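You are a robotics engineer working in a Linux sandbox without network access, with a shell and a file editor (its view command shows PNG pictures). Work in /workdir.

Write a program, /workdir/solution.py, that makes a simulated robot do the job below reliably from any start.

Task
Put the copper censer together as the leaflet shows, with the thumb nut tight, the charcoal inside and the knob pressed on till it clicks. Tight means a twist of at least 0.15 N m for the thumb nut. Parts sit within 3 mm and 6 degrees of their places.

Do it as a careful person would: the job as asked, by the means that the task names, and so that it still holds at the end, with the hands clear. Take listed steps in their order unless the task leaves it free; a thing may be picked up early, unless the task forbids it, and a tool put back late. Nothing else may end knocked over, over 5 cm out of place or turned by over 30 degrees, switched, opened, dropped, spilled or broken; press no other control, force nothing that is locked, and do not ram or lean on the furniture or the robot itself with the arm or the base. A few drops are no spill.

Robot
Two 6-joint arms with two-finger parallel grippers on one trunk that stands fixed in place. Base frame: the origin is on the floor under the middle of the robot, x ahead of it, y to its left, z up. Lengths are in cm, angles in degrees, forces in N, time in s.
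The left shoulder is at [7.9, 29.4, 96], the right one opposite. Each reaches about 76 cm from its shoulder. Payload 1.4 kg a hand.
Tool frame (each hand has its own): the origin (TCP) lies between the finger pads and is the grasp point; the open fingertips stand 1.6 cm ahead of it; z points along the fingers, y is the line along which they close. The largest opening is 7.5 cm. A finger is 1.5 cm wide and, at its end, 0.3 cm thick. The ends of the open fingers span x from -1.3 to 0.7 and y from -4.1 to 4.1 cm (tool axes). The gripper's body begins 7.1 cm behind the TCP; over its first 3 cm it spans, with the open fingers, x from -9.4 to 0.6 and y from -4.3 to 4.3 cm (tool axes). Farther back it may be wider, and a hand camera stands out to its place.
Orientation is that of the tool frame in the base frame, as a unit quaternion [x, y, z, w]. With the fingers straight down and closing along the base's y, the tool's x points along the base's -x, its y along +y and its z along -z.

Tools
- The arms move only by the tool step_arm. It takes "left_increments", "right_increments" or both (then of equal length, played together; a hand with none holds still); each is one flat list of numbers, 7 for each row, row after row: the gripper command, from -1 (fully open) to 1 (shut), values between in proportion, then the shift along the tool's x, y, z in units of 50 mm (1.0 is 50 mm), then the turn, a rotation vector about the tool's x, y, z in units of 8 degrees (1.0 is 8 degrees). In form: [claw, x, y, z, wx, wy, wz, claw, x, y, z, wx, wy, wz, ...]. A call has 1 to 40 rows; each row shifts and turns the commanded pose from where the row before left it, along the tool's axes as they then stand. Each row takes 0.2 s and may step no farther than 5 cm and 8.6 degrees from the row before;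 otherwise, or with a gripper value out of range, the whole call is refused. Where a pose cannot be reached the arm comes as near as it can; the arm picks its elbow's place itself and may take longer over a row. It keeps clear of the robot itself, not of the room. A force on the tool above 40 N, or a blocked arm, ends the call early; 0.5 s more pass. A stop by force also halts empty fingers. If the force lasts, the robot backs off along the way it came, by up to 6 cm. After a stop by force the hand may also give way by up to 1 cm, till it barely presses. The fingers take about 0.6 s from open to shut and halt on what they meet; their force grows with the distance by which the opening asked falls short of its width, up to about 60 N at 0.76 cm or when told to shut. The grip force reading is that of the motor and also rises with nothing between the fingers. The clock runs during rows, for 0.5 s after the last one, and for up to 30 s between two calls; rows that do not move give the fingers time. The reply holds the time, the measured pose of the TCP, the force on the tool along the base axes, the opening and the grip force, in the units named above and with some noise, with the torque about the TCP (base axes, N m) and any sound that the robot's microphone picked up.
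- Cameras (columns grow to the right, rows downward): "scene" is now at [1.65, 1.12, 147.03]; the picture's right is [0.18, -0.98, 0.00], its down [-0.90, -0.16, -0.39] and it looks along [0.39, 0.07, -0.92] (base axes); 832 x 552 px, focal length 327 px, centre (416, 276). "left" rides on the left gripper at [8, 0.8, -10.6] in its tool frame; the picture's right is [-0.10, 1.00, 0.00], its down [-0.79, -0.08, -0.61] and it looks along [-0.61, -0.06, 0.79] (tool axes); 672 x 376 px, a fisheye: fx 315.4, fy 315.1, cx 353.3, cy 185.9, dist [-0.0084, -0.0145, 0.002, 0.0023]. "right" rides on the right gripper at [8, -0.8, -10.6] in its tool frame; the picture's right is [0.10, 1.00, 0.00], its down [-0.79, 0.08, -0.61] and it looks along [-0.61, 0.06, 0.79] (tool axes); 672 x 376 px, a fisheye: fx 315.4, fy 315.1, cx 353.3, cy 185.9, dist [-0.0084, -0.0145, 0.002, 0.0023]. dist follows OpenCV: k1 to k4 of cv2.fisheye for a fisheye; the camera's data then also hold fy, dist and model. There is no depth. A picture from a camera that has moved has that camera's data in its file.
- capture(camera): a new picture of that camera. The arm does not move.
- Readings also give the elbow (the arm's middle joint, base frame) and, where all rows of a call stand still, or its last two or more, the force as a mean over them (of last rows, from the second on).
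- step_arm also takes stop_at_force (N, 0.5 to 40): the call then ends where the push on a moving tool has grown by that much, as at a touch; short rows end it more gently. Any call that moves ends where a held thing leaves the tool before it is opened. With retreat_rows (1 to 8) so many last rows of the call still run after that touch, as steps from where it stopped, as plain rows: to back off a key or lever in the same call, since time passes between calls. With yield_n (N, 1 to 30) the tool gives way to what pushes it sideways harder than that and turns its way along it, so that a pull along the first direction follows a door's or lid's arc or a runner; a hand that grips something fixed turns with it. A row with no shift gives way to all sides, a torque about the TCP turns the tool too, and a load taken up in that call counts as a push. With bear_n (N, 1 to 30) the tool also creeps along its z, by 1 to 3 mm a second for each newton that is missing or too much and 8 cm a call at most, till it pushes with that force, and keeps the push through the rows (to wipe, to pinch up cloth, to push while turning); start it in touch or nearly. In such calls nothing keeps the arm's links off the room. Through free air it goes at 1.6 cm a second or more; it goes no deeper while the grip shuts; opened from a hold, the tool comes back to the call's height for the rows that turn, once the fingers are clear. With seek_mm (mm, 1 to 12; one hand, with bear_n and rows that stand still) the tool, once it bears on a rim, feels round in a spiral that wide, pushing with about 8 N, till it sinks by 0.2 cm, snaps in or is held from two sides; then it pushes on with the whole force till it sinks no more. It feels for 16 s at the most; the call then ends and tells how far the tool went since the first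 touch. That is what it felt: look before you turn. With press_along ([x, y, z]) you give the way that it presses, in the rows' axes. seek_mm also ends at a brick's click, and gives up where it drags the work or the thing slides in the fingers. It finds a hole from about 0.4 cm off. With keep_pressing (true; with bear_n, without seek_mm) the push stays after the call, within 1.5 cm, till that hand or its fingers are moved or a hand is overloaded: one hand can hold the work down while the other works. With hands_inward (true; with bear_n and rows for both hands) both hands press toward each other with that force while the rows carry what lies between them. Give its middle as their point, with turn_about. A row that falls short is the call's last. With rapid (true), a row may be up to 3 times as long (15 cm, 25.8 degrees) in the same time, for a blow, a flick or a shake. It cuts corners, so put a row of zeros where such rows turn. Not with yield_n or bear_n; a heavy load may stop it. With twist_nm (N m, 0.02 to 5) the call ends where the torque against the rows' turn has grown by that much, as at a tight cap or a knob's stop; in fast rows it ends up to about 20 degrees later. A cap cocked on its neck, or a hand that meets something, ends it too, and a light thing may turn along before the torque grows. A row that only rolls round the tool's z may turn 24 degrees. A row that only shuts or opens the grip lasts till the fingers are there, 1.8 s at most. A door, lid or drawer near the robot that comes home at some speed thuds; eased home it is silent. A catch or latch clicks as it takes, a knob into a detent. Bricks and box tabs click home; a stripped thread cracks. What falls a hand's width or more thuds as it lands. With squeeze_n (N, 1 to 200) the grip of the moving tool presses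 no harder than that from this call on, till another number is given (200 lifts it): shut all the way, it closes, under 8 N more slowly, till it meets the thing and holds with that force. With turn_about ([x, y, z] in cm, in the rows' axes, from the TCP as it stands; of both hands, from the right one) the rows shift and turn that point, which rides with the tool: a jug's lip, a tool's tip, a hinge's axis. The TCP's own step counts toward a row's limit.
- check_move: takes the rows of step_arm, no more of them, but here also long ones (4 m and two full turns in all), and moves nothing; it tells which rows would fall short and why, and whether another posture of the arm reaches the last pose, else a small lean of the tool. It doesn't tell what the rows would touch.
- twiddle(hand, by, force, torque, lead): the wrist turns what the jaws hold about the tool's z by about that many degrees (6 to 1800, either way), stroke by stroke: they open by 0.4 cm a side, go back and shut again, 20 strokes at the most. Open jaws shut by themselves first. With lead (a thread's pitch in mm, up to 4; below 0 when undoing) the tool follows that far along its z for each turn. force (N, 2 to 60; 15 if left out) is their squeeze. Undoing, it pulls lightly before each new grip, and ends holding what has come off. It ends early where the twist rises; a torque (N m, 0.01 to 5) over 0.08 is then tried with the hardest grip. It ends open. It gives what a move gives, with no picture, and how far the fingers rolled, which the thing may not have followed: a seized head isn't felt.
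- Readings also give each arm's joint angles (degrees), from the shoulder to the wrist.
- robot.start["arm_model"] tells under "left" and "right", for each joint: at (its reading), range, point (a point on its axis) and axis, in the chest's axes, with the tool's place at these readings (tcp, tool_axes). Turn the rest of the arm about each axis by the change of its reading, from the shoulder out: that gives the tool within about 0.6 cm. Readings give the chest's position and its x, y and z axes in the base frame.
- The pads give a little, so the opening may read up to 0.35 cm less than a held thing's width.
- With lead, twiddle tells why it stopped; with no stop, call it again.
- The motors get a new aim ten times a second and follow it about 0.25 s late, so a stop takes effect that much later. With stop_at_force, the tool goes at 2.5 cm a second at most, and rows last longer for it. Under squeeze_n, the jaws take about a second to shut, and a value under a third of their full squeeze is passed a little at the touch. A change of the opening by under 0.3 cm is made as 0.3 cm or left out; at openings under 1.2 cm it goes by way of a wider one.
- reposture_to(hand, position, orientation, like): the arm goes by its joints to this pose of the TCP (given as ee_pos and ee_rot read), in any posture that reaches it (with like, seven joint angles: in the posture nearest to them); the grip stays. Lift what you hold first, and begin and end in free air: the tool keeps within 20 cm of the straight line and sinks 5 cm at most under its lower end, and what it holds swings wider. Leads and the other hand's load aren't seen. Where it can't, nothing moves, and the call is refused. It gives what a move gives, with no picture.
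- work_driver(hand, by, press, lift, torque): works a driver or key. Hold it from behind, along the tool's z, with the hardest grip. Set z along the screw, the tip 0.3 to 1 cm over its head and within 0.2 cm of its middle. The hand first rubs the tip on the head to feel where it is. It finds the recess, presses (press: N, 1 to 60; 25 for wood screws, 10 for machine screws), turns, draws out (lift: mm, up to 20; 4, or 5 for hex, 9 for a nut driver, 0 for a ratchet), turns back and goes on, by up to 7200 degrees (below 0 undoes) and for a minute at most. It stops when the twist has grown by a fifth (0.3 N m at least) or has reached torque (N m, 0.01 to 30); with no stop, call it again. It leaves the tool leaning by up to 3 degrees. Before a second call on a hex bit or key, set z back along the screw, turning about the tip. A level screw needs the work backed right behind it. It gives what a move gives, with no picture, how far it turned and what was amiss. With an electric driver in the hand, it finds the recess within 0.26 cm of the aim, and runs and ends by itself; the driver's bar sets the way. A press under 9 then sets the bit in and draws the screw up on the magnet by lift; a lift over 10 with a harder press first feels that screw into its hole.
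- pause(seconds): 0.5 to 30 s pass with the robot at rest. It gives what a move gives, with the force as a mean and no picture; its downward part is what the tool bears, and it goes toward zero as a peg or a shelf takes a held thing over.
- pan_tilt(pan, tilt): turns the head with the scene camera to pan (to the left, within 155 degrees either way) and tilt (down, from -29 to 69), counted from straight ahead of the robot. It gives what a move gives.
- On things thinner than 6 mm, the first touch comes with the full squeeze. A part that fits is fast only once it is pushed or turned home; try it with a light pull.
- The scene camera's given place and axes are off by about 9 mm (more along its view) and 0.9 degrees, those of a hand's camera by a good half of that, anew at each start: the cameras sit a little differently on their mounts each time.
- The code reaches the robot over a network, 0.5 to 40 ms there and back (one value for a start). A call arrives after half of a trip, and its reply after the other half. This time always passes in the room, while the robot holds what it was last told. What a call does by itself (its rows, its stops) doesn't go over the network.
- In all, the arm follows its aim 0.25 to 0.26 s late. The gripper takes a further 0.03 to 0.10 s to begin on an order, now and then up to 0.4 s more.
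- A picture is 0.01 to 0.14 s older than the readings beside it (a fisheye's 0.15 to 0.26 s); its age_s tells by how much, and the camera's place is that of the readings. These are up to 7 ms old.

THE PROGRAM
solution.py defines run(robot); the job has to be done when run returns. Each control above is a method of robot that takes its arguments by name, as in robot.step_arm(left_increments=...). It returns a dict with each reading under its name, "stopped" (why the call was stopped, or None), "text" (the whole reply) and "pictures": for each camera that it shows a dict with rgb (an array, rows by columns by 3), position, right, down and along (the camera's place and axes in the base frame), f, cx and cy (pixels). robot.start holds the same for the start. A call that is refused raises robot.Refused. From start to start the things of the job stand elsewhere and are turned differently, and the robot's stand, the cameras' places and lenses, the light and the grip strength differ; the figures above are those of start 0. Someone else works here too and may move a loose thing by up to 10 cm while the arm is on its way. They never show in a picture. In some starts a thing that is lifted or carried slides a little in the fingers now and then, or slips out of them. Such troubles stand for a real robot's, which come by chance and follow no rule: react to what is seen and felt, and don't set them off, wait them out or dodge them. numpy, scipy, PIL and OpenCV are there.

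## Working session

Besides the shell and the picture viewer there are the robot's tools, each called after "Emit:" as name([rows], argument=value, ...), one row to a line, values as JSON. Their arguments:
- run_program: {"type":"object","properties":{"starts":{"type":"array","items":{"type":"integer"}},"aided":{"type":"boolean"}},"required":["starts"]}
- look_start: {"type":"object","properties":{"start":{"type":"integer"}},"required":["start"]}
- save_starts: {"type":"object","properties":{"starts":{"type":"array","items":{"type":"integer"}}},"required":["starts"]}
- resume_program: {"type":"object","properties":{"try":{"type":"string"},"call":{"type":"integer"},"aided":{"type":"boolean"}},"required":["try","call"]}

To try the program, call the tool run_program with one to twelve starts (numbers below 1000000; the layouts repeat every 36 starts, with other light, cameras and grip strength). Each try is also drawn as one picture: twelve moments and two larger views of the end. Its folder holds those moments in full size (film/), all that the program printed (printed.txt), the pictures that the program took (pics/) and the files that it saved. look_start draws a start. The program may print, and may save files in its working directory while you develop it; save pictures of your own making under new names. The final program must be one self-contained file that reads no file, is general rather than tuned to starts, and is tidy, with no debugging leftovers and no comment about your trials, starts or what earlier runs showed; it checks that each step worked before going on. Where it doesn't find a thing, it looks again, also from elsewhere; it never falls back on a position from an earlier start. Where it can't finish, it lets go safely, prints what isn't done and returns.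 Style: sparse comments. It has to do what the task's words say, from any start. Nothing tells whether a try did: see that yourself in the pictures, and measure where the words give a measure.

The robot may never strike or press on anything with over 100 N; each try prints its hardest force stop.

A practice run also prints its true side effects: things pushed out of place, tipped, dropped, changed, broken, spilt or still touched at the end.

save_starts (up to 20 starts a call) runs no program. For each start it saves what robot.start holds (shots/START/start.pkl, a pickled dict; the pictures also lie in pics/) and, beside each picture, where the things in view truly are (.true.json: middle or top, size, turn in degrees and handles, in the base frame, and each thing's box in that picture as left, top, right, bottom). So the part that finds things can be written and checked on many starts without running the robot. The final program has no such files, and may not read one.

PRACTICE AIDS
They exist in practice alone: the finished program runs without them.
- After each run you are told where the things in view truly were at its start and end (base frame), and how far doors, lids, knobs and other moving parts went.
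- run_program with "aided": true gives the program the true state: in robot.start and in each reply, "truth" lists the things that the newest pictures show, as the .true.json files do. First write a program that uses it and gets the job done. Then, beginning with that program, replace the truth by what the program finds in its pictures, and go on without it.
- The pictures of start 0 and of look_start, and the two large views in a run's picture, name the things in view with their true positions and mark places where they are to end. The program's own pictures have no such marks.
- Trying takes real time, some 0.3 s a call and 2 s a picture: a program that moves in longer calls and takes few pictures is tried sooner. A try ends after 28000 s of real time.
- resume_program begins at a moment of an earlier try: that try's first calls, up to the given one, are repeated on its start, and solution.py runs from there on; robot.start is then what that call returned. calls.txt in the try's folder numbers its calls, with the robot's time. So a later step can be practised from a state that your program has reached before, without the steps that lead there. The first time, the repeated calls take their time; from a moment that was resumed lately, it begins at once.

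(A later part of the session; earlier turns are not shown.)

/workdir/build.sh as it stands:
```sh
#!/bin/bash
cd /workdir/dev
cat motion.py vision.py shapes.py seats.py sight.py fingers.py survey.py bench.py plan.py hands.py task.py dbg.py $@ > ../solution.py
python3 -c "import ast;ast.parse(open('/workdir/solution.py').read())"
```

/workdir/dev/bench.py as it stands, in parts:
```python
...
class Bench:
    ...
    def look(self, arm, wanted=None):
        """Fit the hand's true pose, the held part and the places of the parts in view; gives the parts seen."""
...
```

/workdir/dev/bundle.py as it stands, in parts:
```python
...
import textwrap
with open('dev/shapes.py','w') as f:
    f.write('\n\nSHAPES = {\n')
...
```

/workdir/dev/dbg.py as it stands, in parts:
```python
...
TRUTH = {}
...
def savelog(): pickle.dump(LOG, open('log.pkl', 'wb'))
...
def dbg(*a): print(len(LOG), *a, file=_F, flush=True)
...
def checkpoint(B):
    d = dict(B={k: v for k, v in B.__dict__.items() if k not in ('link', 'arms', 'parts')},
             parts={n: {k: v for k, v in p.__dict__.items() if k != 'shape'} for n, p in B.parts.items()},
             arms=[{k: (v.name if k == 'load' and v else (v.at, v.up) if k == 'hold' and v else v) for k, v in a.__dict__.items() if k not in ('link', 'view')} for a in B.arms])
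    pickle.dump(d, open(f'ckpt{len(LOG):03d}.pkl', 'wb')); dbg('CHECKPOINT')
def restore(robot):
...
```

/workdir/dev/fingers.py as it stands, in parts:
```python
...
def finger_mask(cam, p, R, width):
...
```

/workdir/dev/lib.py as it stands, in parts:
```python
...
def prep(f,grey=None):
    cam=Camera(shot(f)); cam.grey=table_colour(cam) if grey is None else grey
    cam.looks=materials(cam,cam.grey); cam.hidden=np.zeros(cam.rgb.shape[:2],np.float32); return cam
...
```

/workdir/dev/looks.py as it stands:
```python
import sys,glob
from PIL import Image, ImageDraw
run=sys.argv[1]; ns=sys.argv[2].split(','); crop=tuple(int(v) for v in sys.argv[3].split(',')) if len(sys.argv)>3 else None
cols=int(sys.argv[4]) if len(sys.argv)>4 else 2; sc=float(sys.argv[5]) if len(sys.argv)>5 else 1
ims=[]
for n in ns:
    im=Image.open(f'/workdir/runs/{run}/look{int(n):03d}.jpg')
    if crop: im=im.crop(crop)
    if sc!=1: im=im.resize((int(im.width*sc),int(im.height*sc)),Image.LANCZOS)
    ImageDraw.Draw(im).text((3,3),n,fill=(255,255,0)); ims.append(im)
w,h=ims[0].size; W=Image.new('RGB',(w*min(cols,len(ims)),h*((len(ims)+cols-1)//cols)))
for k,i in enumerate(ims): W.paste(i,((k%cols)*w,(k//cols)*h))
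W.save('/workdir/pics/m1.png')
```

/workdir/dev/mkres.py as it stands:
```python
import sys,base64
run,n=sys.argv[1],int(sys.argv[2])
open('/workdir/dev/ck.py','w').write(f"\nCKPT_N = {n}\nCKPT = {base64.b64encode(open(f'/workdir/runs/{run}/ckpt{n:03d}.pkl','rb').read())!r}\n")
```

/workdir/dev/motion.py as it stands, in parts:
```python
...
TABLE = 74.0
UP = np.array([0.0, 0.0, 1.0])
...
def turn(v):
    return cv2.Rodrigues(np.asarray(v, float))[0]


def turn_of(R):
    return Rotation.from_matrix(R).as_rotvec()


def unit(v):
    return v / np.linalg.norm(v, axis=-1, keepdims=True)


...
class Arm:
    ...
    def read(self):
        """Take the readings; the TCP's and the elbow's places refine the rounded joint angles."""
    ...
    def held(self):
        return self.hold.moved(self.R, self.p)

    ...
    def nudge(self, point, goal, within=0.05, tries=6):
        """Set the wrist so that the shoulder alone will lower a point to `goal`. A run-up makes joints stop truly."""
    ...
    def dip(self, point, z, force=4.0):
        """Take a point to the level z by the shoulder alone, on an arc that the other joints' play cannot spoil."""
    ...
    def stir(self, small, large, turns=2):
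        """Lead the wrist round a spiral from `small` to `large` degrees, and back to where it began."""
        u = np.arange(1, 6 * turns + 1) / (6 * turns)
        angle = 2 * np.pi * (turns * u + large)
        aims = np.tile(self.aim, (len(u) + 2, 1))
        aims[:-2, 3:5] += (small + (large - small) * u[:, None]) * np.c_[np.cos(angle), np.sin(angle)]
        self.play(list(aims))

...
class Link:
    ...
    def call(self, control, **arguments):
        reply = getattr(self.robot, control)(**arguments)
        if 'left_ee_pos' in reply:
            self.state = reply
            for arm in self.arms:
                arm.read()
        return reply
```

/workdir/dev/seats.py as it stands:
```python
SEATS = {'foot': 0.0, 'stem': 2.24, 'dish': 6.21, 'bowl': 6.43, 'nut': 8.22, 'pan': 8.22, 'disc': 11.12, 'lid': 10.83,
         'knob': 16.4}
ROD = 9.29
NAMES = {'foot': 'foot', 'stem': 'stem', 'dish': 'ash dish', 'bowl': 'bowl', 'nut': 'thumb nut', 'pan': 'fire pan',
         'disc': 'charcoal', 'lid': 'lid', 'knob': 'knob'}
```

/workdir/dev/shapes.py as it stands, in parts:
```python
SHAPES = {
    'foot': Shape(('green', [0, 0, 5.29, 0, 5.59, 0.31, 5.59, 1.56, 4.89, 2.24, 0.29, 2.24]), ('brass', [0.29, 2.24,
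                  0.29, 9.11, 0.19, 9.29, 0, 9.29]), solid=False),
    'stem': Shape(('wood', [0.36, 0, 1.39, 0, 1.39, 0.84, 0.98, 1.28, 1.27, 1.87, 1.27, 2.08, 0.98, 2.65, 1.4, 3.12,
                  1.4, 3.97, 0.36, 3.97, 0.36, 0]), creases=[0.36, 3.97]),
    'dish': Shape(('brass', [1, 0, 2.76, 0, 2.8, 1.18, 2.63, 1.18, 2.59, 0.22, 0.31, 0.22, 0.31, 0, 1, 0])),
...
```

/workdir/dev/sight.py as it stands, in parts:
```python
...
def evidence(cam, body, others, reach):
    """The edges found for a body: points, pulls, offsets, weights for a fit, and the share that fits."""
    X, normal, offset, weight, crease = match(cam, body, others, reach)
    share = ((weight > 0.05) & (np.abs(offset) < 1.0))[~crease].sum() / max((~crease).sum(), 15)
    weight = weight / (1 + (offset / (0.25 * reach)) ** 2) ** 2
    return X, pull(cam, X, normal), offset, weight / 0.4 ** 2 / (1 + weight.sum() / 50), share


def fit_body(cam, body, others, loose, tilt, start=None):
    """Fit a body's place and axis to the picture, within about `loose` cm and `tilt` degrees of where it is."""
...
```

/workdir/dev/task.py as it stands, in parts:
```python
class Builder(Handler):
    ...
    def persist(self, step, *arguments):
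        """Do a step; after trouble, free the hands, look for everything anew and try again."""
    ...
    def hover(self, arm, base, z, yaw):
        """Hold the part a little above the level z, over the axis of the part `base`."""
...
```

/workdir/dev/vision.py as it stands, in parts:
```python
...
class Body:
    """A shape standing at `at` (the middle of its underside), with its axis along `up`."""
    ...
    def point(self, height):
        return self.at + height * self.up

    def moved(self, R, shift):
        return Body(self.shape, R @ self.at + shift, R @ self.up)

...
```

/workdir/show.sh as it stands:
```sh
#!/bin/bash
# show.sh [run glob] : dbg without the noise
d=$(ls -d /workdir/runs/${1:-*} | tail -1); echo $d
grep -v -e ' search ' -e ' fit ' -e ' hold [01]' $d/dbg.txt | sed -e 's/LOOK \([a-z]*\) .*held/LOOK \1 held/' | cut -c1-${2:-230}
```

```bash
cd /workdir; cat > /tmp/e.py <<'E'
exec(open('/workdir/dev/lib.py').read())
def looks(run):
    log=[l for l in pickle.load(open(f'/workdir/runs/{run}/log.pkl','rb')) if l]
    fs=sorted(f for f in glob.glob(f'/workdir/runs/{run}/pics/*.png') if '/000_' not in f)
    L=[l for l in log if l['control']=='capture']
    return list(zip(fs[-len(L):],L))
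for run in ('017_start32','018_start32'):
  for f,l in looks(run):
    if 'look' not in l or not l['look']['load'] or (run[2]=='7' and l['n']>104): continue
    k=l['look']; T={t['name'].split()[-1]:t for t in l['reply']['truth']}
    cam=prep(f,k['grey']); cam.at,cam.R=k['at'].copy(),k['R'].copy(); cam.hidden=finger_mask(cam,k['p'],k['Rt'],k['w'])
    B=[Body(SHAPES[n],np.r_[T[n]['centre'][:2],T[n]['foot_top_z'][0]]) for n in k['seen'] if n in T]
    n=k['load']; held=Body(SHAPES[n],*k['held'])
    out=np.array([.7,-.7,0]); side=np.array([.7,.7,0]); M=np.c_[out,side,UP]
    e0=(held.point(held.shape.height/2)-T[n]['centre'])@M; ef=(k['bodies']['foot'][0]-np.r_[T['foot']['centre'][:2],74])@M
    at,R=cam.at.copy(),cam.R.copy()
    for reach in (6,4,3,2,2):
        H=np.diag([1/9]*3+[1/.1**2]*3); g=np.zeros(6)
        for b in B:
            X,G,off,w,sh=evidence(cam,b,[o for o in B if o is not b]+[held],reach)
            J=-np.c_[G,np.cross(X-cam.at,G)]; H+=J.T@(J*w[:,None]); g+=J.T@(w*off)
        d=np.linalg.solve(H,g); cam.at=cam.at+d[:3]; cam.R=turn(d[3:])@cam.R
    Q=cam.R@R.T; h2=held.moved(Q,cam.at-Q@at)
    e1=(h2.point(held.shape.height/2)-T[n]['centre'])@M
    h3,sh=fit_body(cam,h2,B,1,5); e2=(h3.point(held.shape.height/2)-T[n]['centre'])@M
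    print(l['n'],n,'z',round(held.at[2]-74,1),'rel err',e0-ef,'| cam d',(cam.at-at)@M,np.degrees(turn_of(Q))@M,'| held err in true cam',e1,'free fit',e2)
print({n:(t['centre'],t['size'],t['foot_top_z']) for n,t in T.items()})
E
python3 /tmp/e.py
```

```text
66 stem z 13.7 rel err [-0.23  0.03  0.04] | cam d [ 0.38 -0.36  0.1 ] [0.04 0.76 0.91] | held err in true cam [ 0.    0.02 -0.  ] free fit [-0.    0.03  0.02]
70 stem z 10.6 rel err [-0.13  0.02  0.04] | cam d [ 0.41 -0.38  0.11] [-0.02  0.78  0.87] | held err in true cam [ 0.06  0.01 -0.  ] free fit [ 0.06 -0.    0.  ]
76 stem z 8.5 rel err [-0.13 -0.06 -0.04] | cam d [ 0.39 -0.41  0.11] [-0.    0.75  0.86] | held err in true cam [ 0.01 -0.06 -0.07] free fit [ 0.02 -0.04 -0.06]
84 stem z 2.4 rel err [-0.    0.03  0.  ] | cam d [ 0.3  -0.33  0.14] [-0.11  0.58  0.74] | held err in true cam [0.   0.07 0.03] free fit [-0.04  0.08  0.04]
104 dish z 2.1 rel err [-0.14  0.11 -0.05] | cam d [ 0.11 -0.02 -0.07] [-0.08  0.08  0.38] | held err in true cam [ 0.03 -0.07 -0.14] free fit [-0.   -0.04 -0.12]
105 dish z 2.0 rel err [-0.1   0.13 -0.07] | cam d [ 0.1   0.04 -0.11] [-0.14  0.02  0.33] | held err in true cam [ 0.07 -0.02 -0.19] free fit [ 0.01 -0.02 -0.13]
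108 dish z 12.9 rel err [-0.15 -0.08  0.06] | cam d [ 0.2  -0.21  0.05] [-0.16  0.45  0.74] | held err in true cam [-0.02 -0.02  0.03] free fit [-0.12 -0.    0.15]
111 dish z 11.0 rel err [-0.2   0.02  0.14] | cam d [ 0.2  -0.33  0.12] [-0.16  0.57  0.66] | held err in true cam [-0.09  0.09  0.15] free fit [-0.12  0.08  0.19]
124 dish z 10.7 rel err [-0.18 -0.05  0.17] | cam d [ 0.19 -0.23  0.12] [-0.27  0.59  0.66] | held err in true cam [-0.08  0.04  0.18] free fit [-0.1   0.02  0.18]
129 dish z 8.6 rel err [-0.11 -0.08  0.05] | cam d [ 0.25 -0.18  0.14] [-0.38  0.67  0.6 ] | held err in true cam [-0.04 -0.    0.07] free fit [-0.02  0.01  0.07]
137 dish z 6.4 rel err [-0.09 -0.05  0.02] | cam d [ 0.19 -0.32  0.13] [-0.14  0.55  0.66] | held err in true cam [-0.04 -0.04  0.04] free fit [-0.1  -0.02  0.1 ]
158 bowl z 2.3 rel err [ 0.16 -0.31  0.1 ] | cam d [ 0.31 -0.87  0.43] [ 3.62  1.68 -0.38] | held err in true cam [ 0.23 -0.39  0.11] free fit [ 0.26 -0.32  0.14]
162 bowl z 12.8 rel err [-0.19 -0.25 -0.38] | cam d [ 0.43 -0.03  0.37] [-0.56  1.27  0.18] | held err in true cam [ 0.06 -0.09 -0.2 ] free fit [ 0.05 -0.1  -0.22]
165 bowl z 10.9 rel err [-0.16 -0.22 -0.44] | cam d [ 0.9  -0.69  0.95] [ 1.53  2.69 -0.47] | held err in true cam [ 0.17 -0.29 -0.23] free fit [ 0.16 -0.24 -0.2 ]
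175 bowl z 9.2 rel err [-0.23  0.06 -0.18] | cam d [ 0.3  -0.19  0.47] [0.05 1.5  0.61] | held err in true cam [-0.04  0.08 -0.02] free fit [-0.05  0.11  0.03]
178 bowl z 10.5 rel err [-0.24  0.15 -0.05] | cam d [0.79 0.37 0.27] [ 0.12  1.35 -2.49] | held err in true cam [ 0.06  0.13 -0.06] free fit [ 0.03  0.14 -0.05]
185 bowl z 7.6 rel err [-0.29  0.08  0.01] | cam d [ 0.24 -0.33  0.4 ] [0.44 1.31 0.67] | held err in true cam [-0.12  0.04  0.09] free fit [-0.15  0.1   0.13]
193 bowl z 6.7 rel err [-0.27  0.06 -0.05] | cam d [ 0.19 -0.23  0.43] [0.42 1.37 0.75] | held err in true cam [-0.13  0.02  0.04] free fit [-0.09  0.01  0.04]
{'foot': ([39.6, -3.9, 78.7], [11.2, 11.2, 9.3], [74.0, 83.3]), 'stem': ([39.6, -3.9, 78.4], [2.8, 2.8, 4.0], [76.4, 80.4]), 'dish': ([39.7, -3.9, 81.0], [5.8, 5.7, 1.2], [80.4, 81.6]), 'bowl': ([39.6, -3.9, 83.2], [9.7, 9.7, 5.0], [80.7, 85.7]), 'pan': ([41.2, -20.0, 75.6], [5.0, 4.9, 3.3], [74.0, 77.3]), 'disc': ([51.2, -19.5, 74.6], [3.3, 3.3, 1.3], [74.0, 75.3]), 'lid': ([55.8, -30.7, 77.2], [9.9, 9.9, 6.5], [74.0, 80.5]), 'nut': ([34.1, -22.6, 74.7], [2.7, 2.7, 1.4], [74.0, 75.4]), 'knob': ([48.6, 15.1, 75.2], [2.5, 2.5, 2.5], [74.0, 76.5]), 'leaflet': ([74.2, -4.0, 87.3], [42.0, 19.3, 26.5], [74.0, 100.5])}
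```

```bash
cd /workdir; python3 dev/looks.py 018_start32 158,162,165,193 0,0,1344,752 2 0.7; grep -E '^1(58|62|65|75|78) ' runs/018_start32/dbg.txt | grep -v search | cut -c1-250
```

```text
158    hold 0.7 [ 0.07 -0.17 -0.03] [ 0.37  1.33 -0.39]
158    fit [-0.03  0.02  0.01] [ 0.08  0.08 -0.04] knob:1.00
158 LOOK left p [58.14 21.15 81.28] shift [-0.   -0.24  0.18] twist [-2.54  0.81  0.79] knob[ 0.21 -0.29] held bowl at [57.32 16.35 76.32] up [-0.36  1.39] tilt 1.4/1 err [ 0.11 -0.19  0.1 ] rel-foot est [17.51 20.1 ] err [-0.11 -0.34]
158 travel left [42.96 -0.18 92.36] z 83.27820620035743 margin 0.0 18
162    hold 0.61 [-0.02 -0.03  0.01] [ 0.13  0.06 -0.05]
162    fit [-0.07 -0.12 -0.5 ] [-0.16 -1.73 -0.19] dish:0.82 nut:0.71
162 LOOK left p [43.24 -0.21 92.06] shift [-0.07 -0.36 -0.32] twist [-3.96  1.59  0.38] foot[0.19 0.17] stem[0.19 0.17] dish[0.09 0.17] nut[0.18 0.41] held bowl at [40.31 -3.78 86.85] up [-2.81  0.05] tilt 2.8/2 err [-0.12  0.12 -0.38] rel-foot est [
165    hold 0.65 [ 0.03  0.05 -0.04] [-0.03 -0.07  0.02]
165    fit [-0.03 -0.04  0.02] [ 0.1  -0.29  0.02] dish:0.78
165 LOOK left p [43.01  0.01 89.99] shift [-0.1  -0.41 -0.3 ] twist [-4.13  1.83  0.35] foot[0.29 0.32] stem[0.29 0.32] dish[0.19 0.32] held bowl at [39.96 -3.5  84.88] up [-0.72 -0.45] tilt 0.8/1 err [ 0.02  0.28 -0.44] rel-foot est [0.06 0.07] err 
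165    over [0.06 0.07 0.09]
165 CHECKPOINT
175    hold 0.84 [ 0.    0.   -0.08] [ 0.    0.4  -0.08]
175    fit [0.08 0.07 0.22] [-0.6   0.59 -0.18] dish:0.78 knob:1.00
175 LOOK left p [42.82  0.17 88.15] shift [-0.02 -0.33 -0.08] twist [-3.98  0.99  0.31] foot[0.11 0.01] stem[0.11 0.01] dish[0.01 0.01] knob[ 0.12 -0.27] held bowl at [39.49 -3.27 83.24] up [ 2.28 -0.48] tilt 2.3/3 err [-0.01  0.21 -0.18] rel-foot es
175    in [0.59 0.29] -0.04861186171076781
178    hold 0.64 [-0.01  0.04  0.03] [ 0.14 -0.5   0.05]
178    fit [ 0.01  0.   -0.07] [ 0.18  0.52 -0.01] dish:0.79
178 LOOK left p [43.01  0.08 89.41] shift [-0.01 -0.33 -0.15] twist [-3.45  0.84  0.33] foot[ 0.1  -0.01] stem[ 0.1  -0.01] dish[ 0.   -0.01] held bowl at [39.8  -3.43 84.47] up [0.94 0.17] tilt 1.0/2 err [ 0.04  0.27 -0.05] rel-foot est [0.1  0.48] 
```

View /workdir/pics/m1.png

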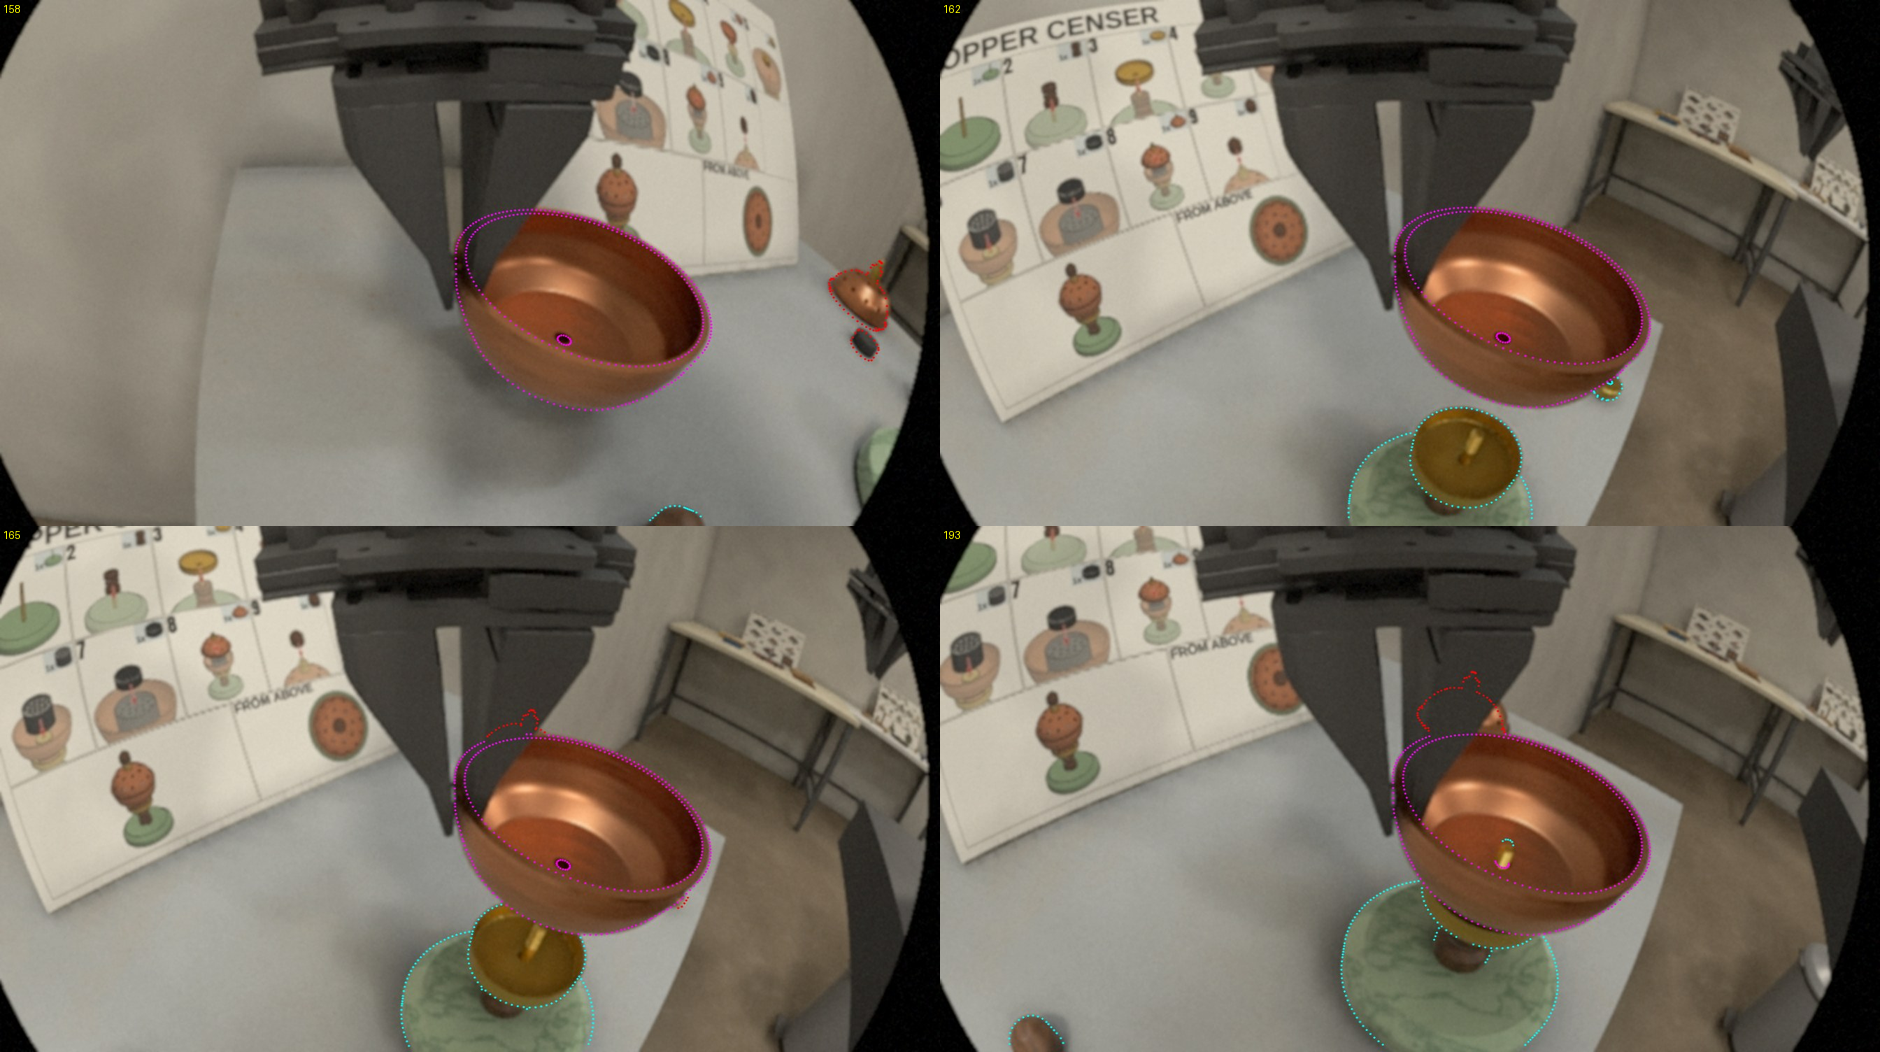

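```bash
cd /workdir; python3 - <<'E'
s=open('dev/seats.py').read()
a=s.index('SEATS'); b=s.index('ROD =')
s=s[:a]+"""SEATS = {'foot': 0.0, 'stem': 2.4, 'dish': 6.4, 'bowl': 6.67, 'nut': 8.45, 'pan': 8.45, 'disc': 11.35, 'lid': 11.07,
         'knob': 16.6}
"""+s[b:]
open('dev/seats.py','w').write(s)
s=open('dev/shapes.py').read()
s=s.replace("4.89, 2.24, 0.29, 2.24]), ('brass', [0.29, 2.24,","4.89, 2.24, 3.6, 2.4, 0.29, 2.4]), ('brass', [0.29, 2.4,")
open('dev/shapes.py','w').write(s)
E
python3 dev/mkres.py 018_start32 198
cat > dev/x4.py <<'E'

def run(robot):
    try:
        B = restore(robot)
        for n, p in B.parts.items():
            if p.fitted: p.at[2] = TABLE + SEATS[n]
        arm, yaw = B.persist(B.fetch, 'nut')
        foot = B.parts['foot']
        dbg('hold', arm.hold.at, arm.hold.up)
        B.hover(arm, foot, TABLE + ROD, yaw)
        checkpoint(B)
        for off in (0, 0.15, -0.15):
            arm.nudge(arm.hold.at, np.r_[foot.at[:2] + off * unit(foot.at[:2] - arm.base), TABLE + ROD], 0.06, 4)
            arm.dip(arm.hold.at, TABLE + ROD - 0.8)
            dbg('peck', arm.held().at - np.r_[foot.at[:2], TABLE + ROD])
            arm.stir(1.0, 1.8)
            B.look(arm); dbg('stirred', arm.held().at - np.r_[foot.at[:2], TABLE + ROD], TRUTH['nut'])
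            checkpoint(B)
            arm.dip(arm.hold.at, TABLE + ROD + 1.2); B.look(arm)
    except Trouble as e: print('TROUBLE', e); dbg('TROUBLE', e)
    finally: savelog()
E
./build.sh ck.py x4.py
```

```text
(no output)
```

Emit:
resume_program(try="018_start32", call=198, aided=true)

```text
start 32: the program ran to its end; ended at 329 s after 19 calls; force stops 0; side effects: censer nut is still touched; picture: runs/019_start32/film.png
truly, at the start (base frame, cm): onyx censer foot middle [49.3, -2.3, 78.7], turned -26.0 degrees; turned stem middle [37.2, 25.1, 76.0], turned -97.0 degrees; brass ash dish middle [40.1, 10.9, 74.6], turned -162.0 degrees; copper bowl middle [57.2, 16.6, 76.5], turned -3.0 degrees; iron fire pan middle [41.2, -20.0, 75.6], turned 174.0 degrees; charcoal disc middle [51.2, -19.5, 74.6], turned -118.0 degrees; pierced lid middle [55.8, -30.7, 77.2], turned -43.0 degrees; thumb nut middle [34.1, -22.6, 74.7], turned -8.0 degrees; wooden knob middle [48.6, 15.1, 75.2], turned -136.0 degrees
truly, at the end (base frame, cm): onyx censer foot middle [39.6, -3.9, 78.7], turned -20.0 degrees; turned stem middle [39.6, -3.9, 78.4], turned -133.0 degrees; brass ash dish middle [39.8, 11.1, 74.6], turned -158.0 degrees; copper bowl middle [40.2, -4.1, 84.9], turned -21.0 degrees; iron fire pan middle [41.2, -20.0, 75.6], turned 174.0 degrees; charcoal disc middle [51.2, -19.5, 74.6], turned -118.0 degrees; pierced lid middle [55.8, -30.7, 77.2], turned -43.0 degrees; thumb nut middle [39.3, -3.8, 87.5], turned 16.0 degrees; wooden knob middle [48.6, 15.1, 75.2], turned -136.0 degrees; leaflet middle [74.2, -4.0, 87.3], turned -90.0 degrees
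TROUBLE the foot is not where it was
```

```bash
cd /workdir; ./show.sh '' 300 | grep -v -e ' nudge' -e ' dip ' -e lifted -e 'LOOK [a-z]* p '
```

```text
/workdir/runs/019_start32
198 PICK nut (0, 0, np.float64(14.22162170117793), np.float64(37.747470301361744)) right
198 travel left [ 20.  50. 100.] z 90.29598519071345 margin 0.5 24
199    at [0.16 0.18 0.49] [1.07 1.02 0.33] sag [-0.74 -0.73  1.02 -0.83 -2.02 -0.42]
199 travel right [ 34.08 -22.88  80.68] z 80.67999999999999 margin 3.2 23
200    at [ 0.21 -0.36 -0.28] [0.87 0.19 1.14] sag [ 0.47 -0.89  0.57  0.09  0.11 -0.88]
208    miss [ 0.15 -0.25  0.09]
210    miss [ 0.08 -0.    0.1 ]
211    width 2.61 moved [ 0.11 -0.11  0.09]
212    lift [-0.37 -0.12 -0.34] [ 0.69 -1.47  0.51  0.1  -0.24  0.12]
214 LOOK right held nut at [ 33.66 -22.87  75.47] up [-0.13 -1.06] tilt 1.1/2 err [-0.04 -0.38 -0.14] rel-foot est [ -6.11 -18.8 ] err [-0.21 -0.21]
214 hold [-0.04  0.03  2.33] [ 0.02 -0.   -1.  ]
214 travel right [39.79 -4.08 89.62] z 89.79149836832896 margin 0.1 28
215    at [-0.55 -0.01 -0.49] [-0.26  0.54 -0.06] sag [ 0.44 -0.89 -0.09  0.1  -0.24  0.12]
217 LOOK right held nut at [39.2  -4.02 86.92] up [-0.07 -1.38] tilt 1.4/1 err [-0.1  -0.24  0.11] rel-foot est [-0.57  0.05] err [-0.27 -0.07]
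217 TROUBLE the foot is not where it was
```

```bash
cd /workdir; sed -i 's/CKPT_N = 198/CKPT_N = 197/' dev/ck.py; ./build.sh ck.py x4.py
```

```text
(no output)
```

Emit:
resume_program(try="018_start32", call=197, aided=true)

```text
start 32: the program ran to its end; ended at 375 s after 54 calls; force stops 0; side effects: censer nut is still touched; picture: runs/020_start32/film.png
truly, at the start (base frame, cm): onyx censer foot middle [49.3, -2.3, 78.7], turned -26.0 degrees; turned stem middle [37.2, 25.1, 76.0], turned -97.0 degrees; brass ash dish middle [40.1, 10.9, 74.6], turned -162.0 degrees; copper bowl middle [57.2, 16.6, 76.5], turned -3.0 degrees; iron fire pan middle [41.2, -20.0, 75.6], turned 174.0 degrees; charcoal disc middle [51.2, -19.5, 74.6], turned -118.0 degrees; pierced lid middle [55.8, -30.7, 77.2], turned -43.0 degrees; thumb nut middle [34.1, -22.6, 74.7], turned -8.0 degrees; wooden knob middle [48.6, 15.1, 75.2], turned -136.0 degrees
truly, at the end (base frame, cm): onyx censer foot middle [39.6, -3.9, 78.7], turned -20.0 degrees; turned stem middle [39.6, -3.9, 78.4], turned -133.0 degrees; brass ash dish middle [39.6, -3.9, 81.0], turned -176.0 degrees; copper bowl middle [39.6, -3.9, 83.2], turned -35.0 degrees; iron fire pan middle [41.2, -20.0, 75.6], turned 174.0 degrees; charcoal disc middle [51.2, -19.5, 74.6], turned -118.0 degrees; pierced lid middle [55.8, -30.7, 77.2], turned -43.0 degrees; thumb nut middle [39.5, -4.0, 85.4], turned 16.0 degrees; wooden knob middle [48.6, 15.1, 75.2], turned -136.0 degrees; leaflet middle [74.2, -4.0, 87.3], turned -90.0 degrees
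```

```bash
cd /workdir; ./show.sh '' 300 | grep -v -e ' nudge' -e ' dip ' -e lifted -e 'LOOK [a-z]* p '
```

```text
/workdir/runs/020_start32
197 PICK nut (0, 0, np.float64(14.22162170117793), np.float64(37.747470301361744)) right
197 travel left [ 20.  50. 100.] z 90.29598519071345 margin 0.5 24
198    at [0.06 0.08 0.35] [ 0.38 -0.75  0.59] sag [ 0.22 -0.2   0.32 -0.34 -0.56  0.  ]
198 travel right [ 34.08 -22.88  80.68] z 80.67999999999999 margin 3.2 23
199    at [0.1  0.06 0.03] [ 0.94 -0.11  1.18] sag [-0.05 -0.42  0.48 -0.08  0.11 -0.99]
207    miss [ 0.08 -0.05  0.22]
207    miss [ 0.08 -0.05  0.22]
208    width 2.61 moved [ 0.01 -0.09  0.02]
209    lift [-0.43 -0.07 -0.31] [-0.05 -0.59  0.21  0.06  0.12 -0.38]
211 LOOK right held nut at [ 33.63 -22.92  75.43] up [-0.15 -0.26] tilt 0.3/0 err [-0.17 -0.23 -0.18] rel-foot est [ -6.1  -18.98] err [-0.3  -0.18]
211 hold [-0.12  0.03  2.28] [ 0.01 -0.   -1.  ]
211 travel right [39.67 -4.02 89.57] z 89.71385659411936 margin 0.1 29
212    at [-0.06 -0.14 -0.16] [-0.29  0.06  1.05] sag [-0.11 -0.42  0.21  0.06  0.12 -0.38]
214 LOOK right held nut at [39.79 -4.06 86.9 ] up [1.43 1.12] tilt 1.8/1 err [ 0.11 -0.25 -0.21] rel-foot est [0.21 0.24] err [0.13 0.15]
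217 LOOK right held nut at [39.5  -4.35 84.42] up [-1.35  0.44] tilt 1.4/1 err [ 0.19 -0.35 -0.19] rel-foot est [-0.2  -0.02] err [0.09 0.08]
217    over [-0.2  -0.02 -0.37]
217 CHECKPOINT
224 peck [ 0.01  0.11 -0.5 ]
227 LOOK right held nut at [39.73 -4.33 82.99] up [-1.74  0.8 ] tilt 1.9/0 err [ 0.11 -0.42 -0.12] rel-foot est [ 0.13 -0.01] err [0.11 0.  ]
227 stirred [ 0.13 -0.01 -0.3 ] {'name': 'thumb nut', 'centre': [39.6, -3.9, 83.8], 'size': [2.7, 2.7, 1.4], 'yaw': 15.0, 'tilt': 0, 'foot_top_z': [83.1, 84.5]}
227 CHECKPOINT
230 LOOK right held nut at [39.97 -3.93 84.23] up [-1.92 -1.75] tilt 2.6/2 err [ 0.14 -0.26 -0.18] rel-foot est [0.36 0.32] err [0.14 0.1 ]
233 peck [ 0.1   0.04 -0.44]
236 LOOK right held nut at [39.7  -4.27 83.02] up [-1.47 -0.34] tilt 1.5/0 err [ 0.09 -0.37 -0.09] rel-foot est [0.08 0.02] err [0.07 0.01]
236 stirred [ 0.08  0.02 -0.27] {'name': 'thumb nut', 'centre': [39.6, -3.9, 83.8], 'size': [2.7, 2.7, 1.4], 'yaw': 15.0, 'tilt': 0, 'foot_top_z': [83.1, 84.5]}
236 CHECKPOINT
239 LOOK right held nut at [40.04 -4.05 84.42] up [-3.22 -0.66] tilt 3.3/2 err [ 0.1  -0.36  0.01] rel-foot est [0.38 0.25] err [0.04 0.04]
244 peck [-0.41 -0.29 -0.11]
247 LOOK right held nut at [39.2  -4.63 83.27] up [0.35 0.41] tilt 0.5/2 err [ 0.01 -0.42 -0.04] rel-foot est [-0.38 -0.34] err [ 0.03 -0.03]
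247 stirred [-0.38 -0.34 -0.02] {'name': 'thumb nut', 'centre': [39.2, -4.2, 84.0], 'size': [2.7, 2.7, 1.4], 'yaw': 16.0, 'tilt': 2, 'foot_top_z': [83.3, 84.8]}
247 CHECKPOINT
251 LOOK right held nut at [39.52 -4.34 84.67] up [-2.09 -1.62] tilt 2.6/4 err [-0.   -0.36 -0.04] rel-foot est [-0.04 -0.04] err [0.03 0.04]
```

```bash
cd /workdir; cat > dev/x4.py <<'E'

def run(robot):
    try:
        B = restore(robot)
        for n, p in B.parts.items():
            if p.fitted: p.at[2] = TABLE + SEATS[n]
        arm, yaw = B.persist(B.fetch, 'nut')
        foot = B.parts['foot']
        dbg('hold', arm.hold.at, arm.hold.up)
        B.hover(arm, foot, TABLE + ROD, yaw)
        for off in (0, 0.1, -0.1):
            arm.nudge(arm.hold.at, np.r_[foot.at[:2] + off * unit(foot.at[:2] - arm.base), TABLE + ROD], 0.06, 4)
            arm.dip(arm.hold.at, TABLE + ROD - 0.8, 3)
            dbg('peck', arm.held().at - np.r_[foot.at[:2], TABLE + ROD])
            arm.stir(1.0, 1.8)
            B.look(arm); dbg('stirred', arm.held().at - np.r_[foot.at[:2], TABLE + ROD], TRUTH['nut'])
            if TRUTH['nut']['foot_top_z'][0] < 83.15: break
            arm.dip(arm.hold.at, TABLE + ROD + 1.2); B.look(arm)
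        checkpoint(B)
        arm.load = arm.hold = None
        for k in range(8):
            r = B.link.call('twiddle', hand=arm.name, by=360, force=15, torque=0.25, lead=1.0)
            dbg(' | '.join(l for l in r['text'].split('\n') if not l.startswith(('left', 'chest', 'head', 'truth'))))
            B.look(arm); dbg('   true', TRUTH['nut'], TRUTH['foot']['centre'], TRUTH['foot']['yaw'], 'p', arm.p - np.r_[foot.at[:2], TABLE])
    except Trouble as e: print('TROUBLE', e); dbg('TROUBLE', e)
    finally: savelog()
E
./build.sh ck.py x4.py
```

```text
(no output)
```

Emit:
resume_program(try="018_start32", call=197, aided=true)

```text
start 32: the program ran to its end; ended at 476 s after 56 calls; force stops 0; side effects: none; picture: runs/021_start32/film.png
truly, at the start (base frame, cm): onyx censer foot middle [49.3, -2.3, 78.7], turned -26.0 degrees; turned stem middle [37.2, 25.1, 76.0], turned -97.0 degrees; brass ash dish middle [40.1, 10.9, 74.6], turned -162.0 degrees; copper bowl middle [57.2, 16.6, 76.5], turned -3.0 degrees; iron fire pan middle [41.2, -20.0, 75.6], turned 174.0 degrees; charcoal disc middle [51.2, -19.5, 74.6], turned -118.0 degrees; pierced lid middle [55.8, -30.7, 77.2], turned -43.0 degrees; thumb nut middle [34.1, -22.6, 74.7], turned -8.0 degrees; wooden knob middle [48.6, 15.1, 75.2], turned -136.0 degrees
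truly, at the end (base frame, cm): onyx censer foot middle [39.6, -3.9, 78.7], turned -20.0 degrees; turned stem middle [39.6, -3.9, 78.4], turned -134.0 degrees; brass ash dish middle [39.6, -3.8, 81.0], turned -177.0 degrees; copper bowl middle [39.6, -3.9, 83.2], turned -55.0 degrees; iron fire pan middle [41.2, -20.0, 75.6], turned 174.0 degrees; charcoal disc middle [51.2, -19.5, 74.6], turned -118.0 degrees; pierced lid middle [55.8, -30.7, 77.2], turned -43.0 degrees; thumb nut middle [39.6, -3.9, 83.8], turned -61.0 degrees; wooden knob middle [48.6, 15.1, 75.2], turned -136.0 degrees; leaflet middle [74.2, -4.0, 87.3], turned -90.0 degrees
```

```bash
cd /workdir; ./show.sh '' 700 | grep -v -e ' nudge' -e ' dip ' -e lifted -e 'LOOK [a-z]* p ' | tail -28
```

```text
226 peck [ 0.01  0.07 -0.46]
229 LOOK right held nut at [39.72 -4.25 83.01] up [-1.95  0.4 ] tilt 2.0/0 err [ 0.09 -0.35 -0.1 ] rel-foot est [0.09 0.01] err [0.06 0.02]
229 stirred [ 0.09  0.01 -0.28] {'name': 'thumb nut', 'centre': [39.6, -3.9, 83.8], 'size': [2.7, 2.7, 1.4], 'yaw': 16.0, 'tilt': 0, 'foot_top_z': [83.1, 84.5]}
229 CHECKPOINT
230   ! twiddle the arm has no room for the strokes {'fingers rolled': 103.0, 'strokes': 5}
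230 t: 377.2 | right_ee_pos: [39.71, -4.02, 84.15] | right_ee_rot: [0.672, 0.739, -0.047, -0.012] | right_wrist_force: [4.3, 3.3, 0.1] | right_ft_torque: [-0.02, -0.05, -0.01] | right_gripper_width: 2.64 | right_gripper_force: 14.2 | right_joint angles: [32.4, 39.6, 0.0, 82.8, 63.1, 90.1, 117.0] | right_elbow: [21.9, -19.91, 116.31] | fingers rolled: 103.0 | strokes: 5 | stopped: the arm has no room for the strokes
232    true {'name': 'thumb nut', 'centre': [39.6, -3.9, 83.8], 'size': [2.7, 2.7, 1.4], 'yaw': -75.0, 'tilt': 0, 'foot_top_z': [83.1, 84.5]} [39.6, -3.9, 78.7] -20.0 p [ 0.05  0.03 10.16]
233   ! twiddle the grip shut on nothing {'fingers rolled': 2.0, 'strokes': 2}
233 t: 455.1 | right_ee_pos: [39.63, -3.88, 86.0] | right_ee_rot: [0.673, 0.739, -0.039, -0.017] | right_wrist_force: [0.8, 0.0, 0.1] | right_mean force: [-0.2, -0.11, 0.59] | right_ft_torque: [-0.01, 0.0, 0.01] | right_gripper_width: 0.03 | right_gripper_force: 0.1 | right_joint angles: [32.3, 37.7, 0.0, 81.8, 65.3, 89.3, 116.9] | right_elbow: [21.31, -20.32, 116.9] | fingers rolled: 2.0 | strokes: 2 | stopped: the grip shut on nothing
235    true {'name': 'thumb nut', 'centre': [39.6, -3.9, 83.8], 'size': [2.7, 2.7, 1.4], 'yaw': -61.0, 'tilt': 0, 'foot_top_z': [83.1, 84.5]} [39.6, -3.9, 78.7] -20.0 p [ 0.02  0.09 12.09]
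236   ! twiddle the jaws are shut, and hold nothing {'fingers rolled': 0.0, 'strokes': 0}
236 t: 458.4 | right_ee_pos: [39.63, -3.88, 85.99] | right_ee_rot: [0.673, 0.739, -0.039, -0.017] | right_wrist_force: [-0.4, -0.6, 0.5] | right_mean force: [-0.48, -0.14, 0.36] | right_ft_torque: [0.0, 0.02, 0.0] | right_gripper_width: 0.03 | right_gripper_force: 0.2 | right_joint angles: [32.3, 37.7, 0.0, 81.8, 65.3, 89.3, 116.9] | right_elbow: [21.31, -20.32, 116.9] | fingers rolled: 0.0 | strokes: 0 | stopped: the jaws are shut, and hold nothing
238    true {'name': 'thumb nut', 'centre': [39.6, -3.9, 83.8], 'size': [2.7, 2.7, 1.4], 'yaw': -61.0, 'tilt': 0, 'foot_top_z': [83.1, 84.5]} [39.6, -3.9, 78.7] -20.0 p [ 0.03  0.09 12.08]
239   ! twiddle the jaws are shut, and hold nothing {'fingers rolled': 0.0, 'strokes': 0}
239 t: 461.6 | right_ee_pos: [39.64, -3.9, 85.98] | right_ee_rot: [0.673, 0.739, -0.039, -0.017] | right_wrist_force: [-0.4, -0.2, 0.3] | right_mean force: [-0.63, -0.17, 0.15] | right_ft_torque: [-0.01, 0.04, -0.01] | right_gripper_width: 0.03 | right_gripper_force: 0.0 | right_joint angles: [32.2, 37.7, 0.0, 81.8, 65.3, 89.3, 116.9] | right_elbow: [21.31, -20.32, 116.9] | fingers rolled: 0.0 | strokes: 0 | stopped: the jaws are shut, and hold nothing
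241    true {'name': 'thumb nut', 'centre': [39.6, -3.9, 83.8], 'size': [2.7, 2.7, 1.4], 'yaw': -61.0, 'tilt': 0, 'foot_top_z': [83.1, 84.5]} [39.6, -3.9, 78.7] -20.0 p [ 0.03  0.07 12.09]
242   ! twiddle the jaws are shut, and hold nothing {'fingers rolled': 0.0, 'strokes': 0}
242 t: 464.9 | right_ee_pos: [39.64, -3.9, 85.98] | right_ee_rot: [0.673, 0.739, -0.039, -0.017] | right_wrist_force: [-0.8, 0.4, -0.3] | right_mean force: [-0.67, -0.43, 0.2] | right_ft_torque: [0.04, 0.06, 0.03] | right_gripper_width: 0.03 | right_gripper_force: 0.2 | right_joint angles: [32.2, 37.7, 0.0, 81.8, 65.3, 89.3, 116.9] | right_elbow: [21.31, -20.32, 116.9] | fingers rolled: 0.0 | strokes: 0 | stopped: the jaws are shut, and hold nothing
244    true {'name': 'thumb nut', 'centre': [39.6, -3.9, 83.8], 'size': [2.7, 2.7, 1.4], 'yaw': -61.0, 'tilt': 0, 'foot_top_z': [83.1, 84.5]} [39.6, -3.9, 78.7] -20.0 p [ 0.03  0.07 12.08]
245   ! twiddle the jaws are shut, and hold nothing {'fingers rolled': 0.0, 'strokes': 0}
245 t: 468.2 | right_ee_pos: [39.64, -3.91, 85.97] | right_ee_rot: [0.673, 0.739, -0.039, -0.017] | right_wrist_force: [-0.4, -0.8, 1.0] | right_mean force: [-0.33, -0.21, 0.28] | right_ft_torque: [0.04, 0.01, 0.04] | right_gripper_width: 0.03 | right_gripper_force: 0.0 | right_joint angles: [32.2, 37.7, 0.0, 81.8, 65.3, 89.3, 116.9] | right_elbow: [21.31, -20.32, 116.9] | fingers rolled: 0.0 | strokes: 0 | stopped: the jaws are shut, and hold nothing
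247    true {'name': 'thumb nut', 'centre': [39.6, -3.9, 83.8], 'size': [2.7, 2.7, 1.4], 'yaw': -61.0, 'tilt': 0, 'foot_top_z': [83.1, 84.5]} [39.6, -3.9, 78.7] -20.0 p [ 0.04  0.06 12.07]
248   ! twiddle the jaws are shut, and hold nothing {'fingers rolled': 0.0, 'strokes': 0}
248 t: 471.5 | right_ee_pos: [39.64, -3.91, 85.96] | right_ee_rot: [0.673, 0.738, -0.039, -0.017] | right_wrist_force: [-0.7, -0.3, 0.0] | right_mean force: [-0.64, -0.31, 0.36] | right_ft_torque: [-0.03, 0.04, 0.02] | right_gripper_width: 0.03 | right_gripper_force: 0.1 | right_joint angles: [32.2, 37.7, 0.0, 81.8, 65.3, 89.3, 116.9] | right_elbow: [21.31, -20.32, 116.9] | fingers rolled: 0.0 | strokes: 0 | stopped: the jaws are shut, and hold nothing
250    true {'name': 'thumb nut', 'centre': [39.6, -3.9, 83.8], 'size': [2.7, 2.7, 1.4], 'yaw': -61.0, 'tilt': 0, 'foot_top_z': [83.1, 84.5]} [39.6, -3.9, 78.7] -20.0 p [ 0.03  0.06 12.06]
251   ! twiddle the jaws are shut, and hold nothing {'fingers rolled': 0.0, 'strokes': 0}
251 t: 474.7 | right_ee_pos: [39.64, -3.92, 85.95] | right_ee_rot: [0.673, 0.738, -0.039, -0.017] | right_wrist_force: [-0.1, -0.5, 0.2] | right_mean force: [-0.41, -0.16, -0.07] | right_ft_torque: [0.03, 0.05, 0.02] | right_gripper_width: 0.03 | right_gripper_force: 0.0 | right_joint angles: [32.2, 37.7, 0.0, 81.8, 65.3, 89.3, 116.9] | right_elbow: [21.4, -20.29, 116.9] | fingers rolled: 0.0 | strokes: 0 | stopped: the jaws are shut, and hold nothing
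253    true {'name': 'thumb nut', 'centre': [39.6, -3.9, 83.8], 'size': [2.7, 2.7, 1.4], 'yaw': -61.0, 'tilt': 0, 'foot_top_z': [83.1, 84.5]} [39.6, -3.9, 78.7] -20.0 p [ 0.06  0.07 12.04]
```

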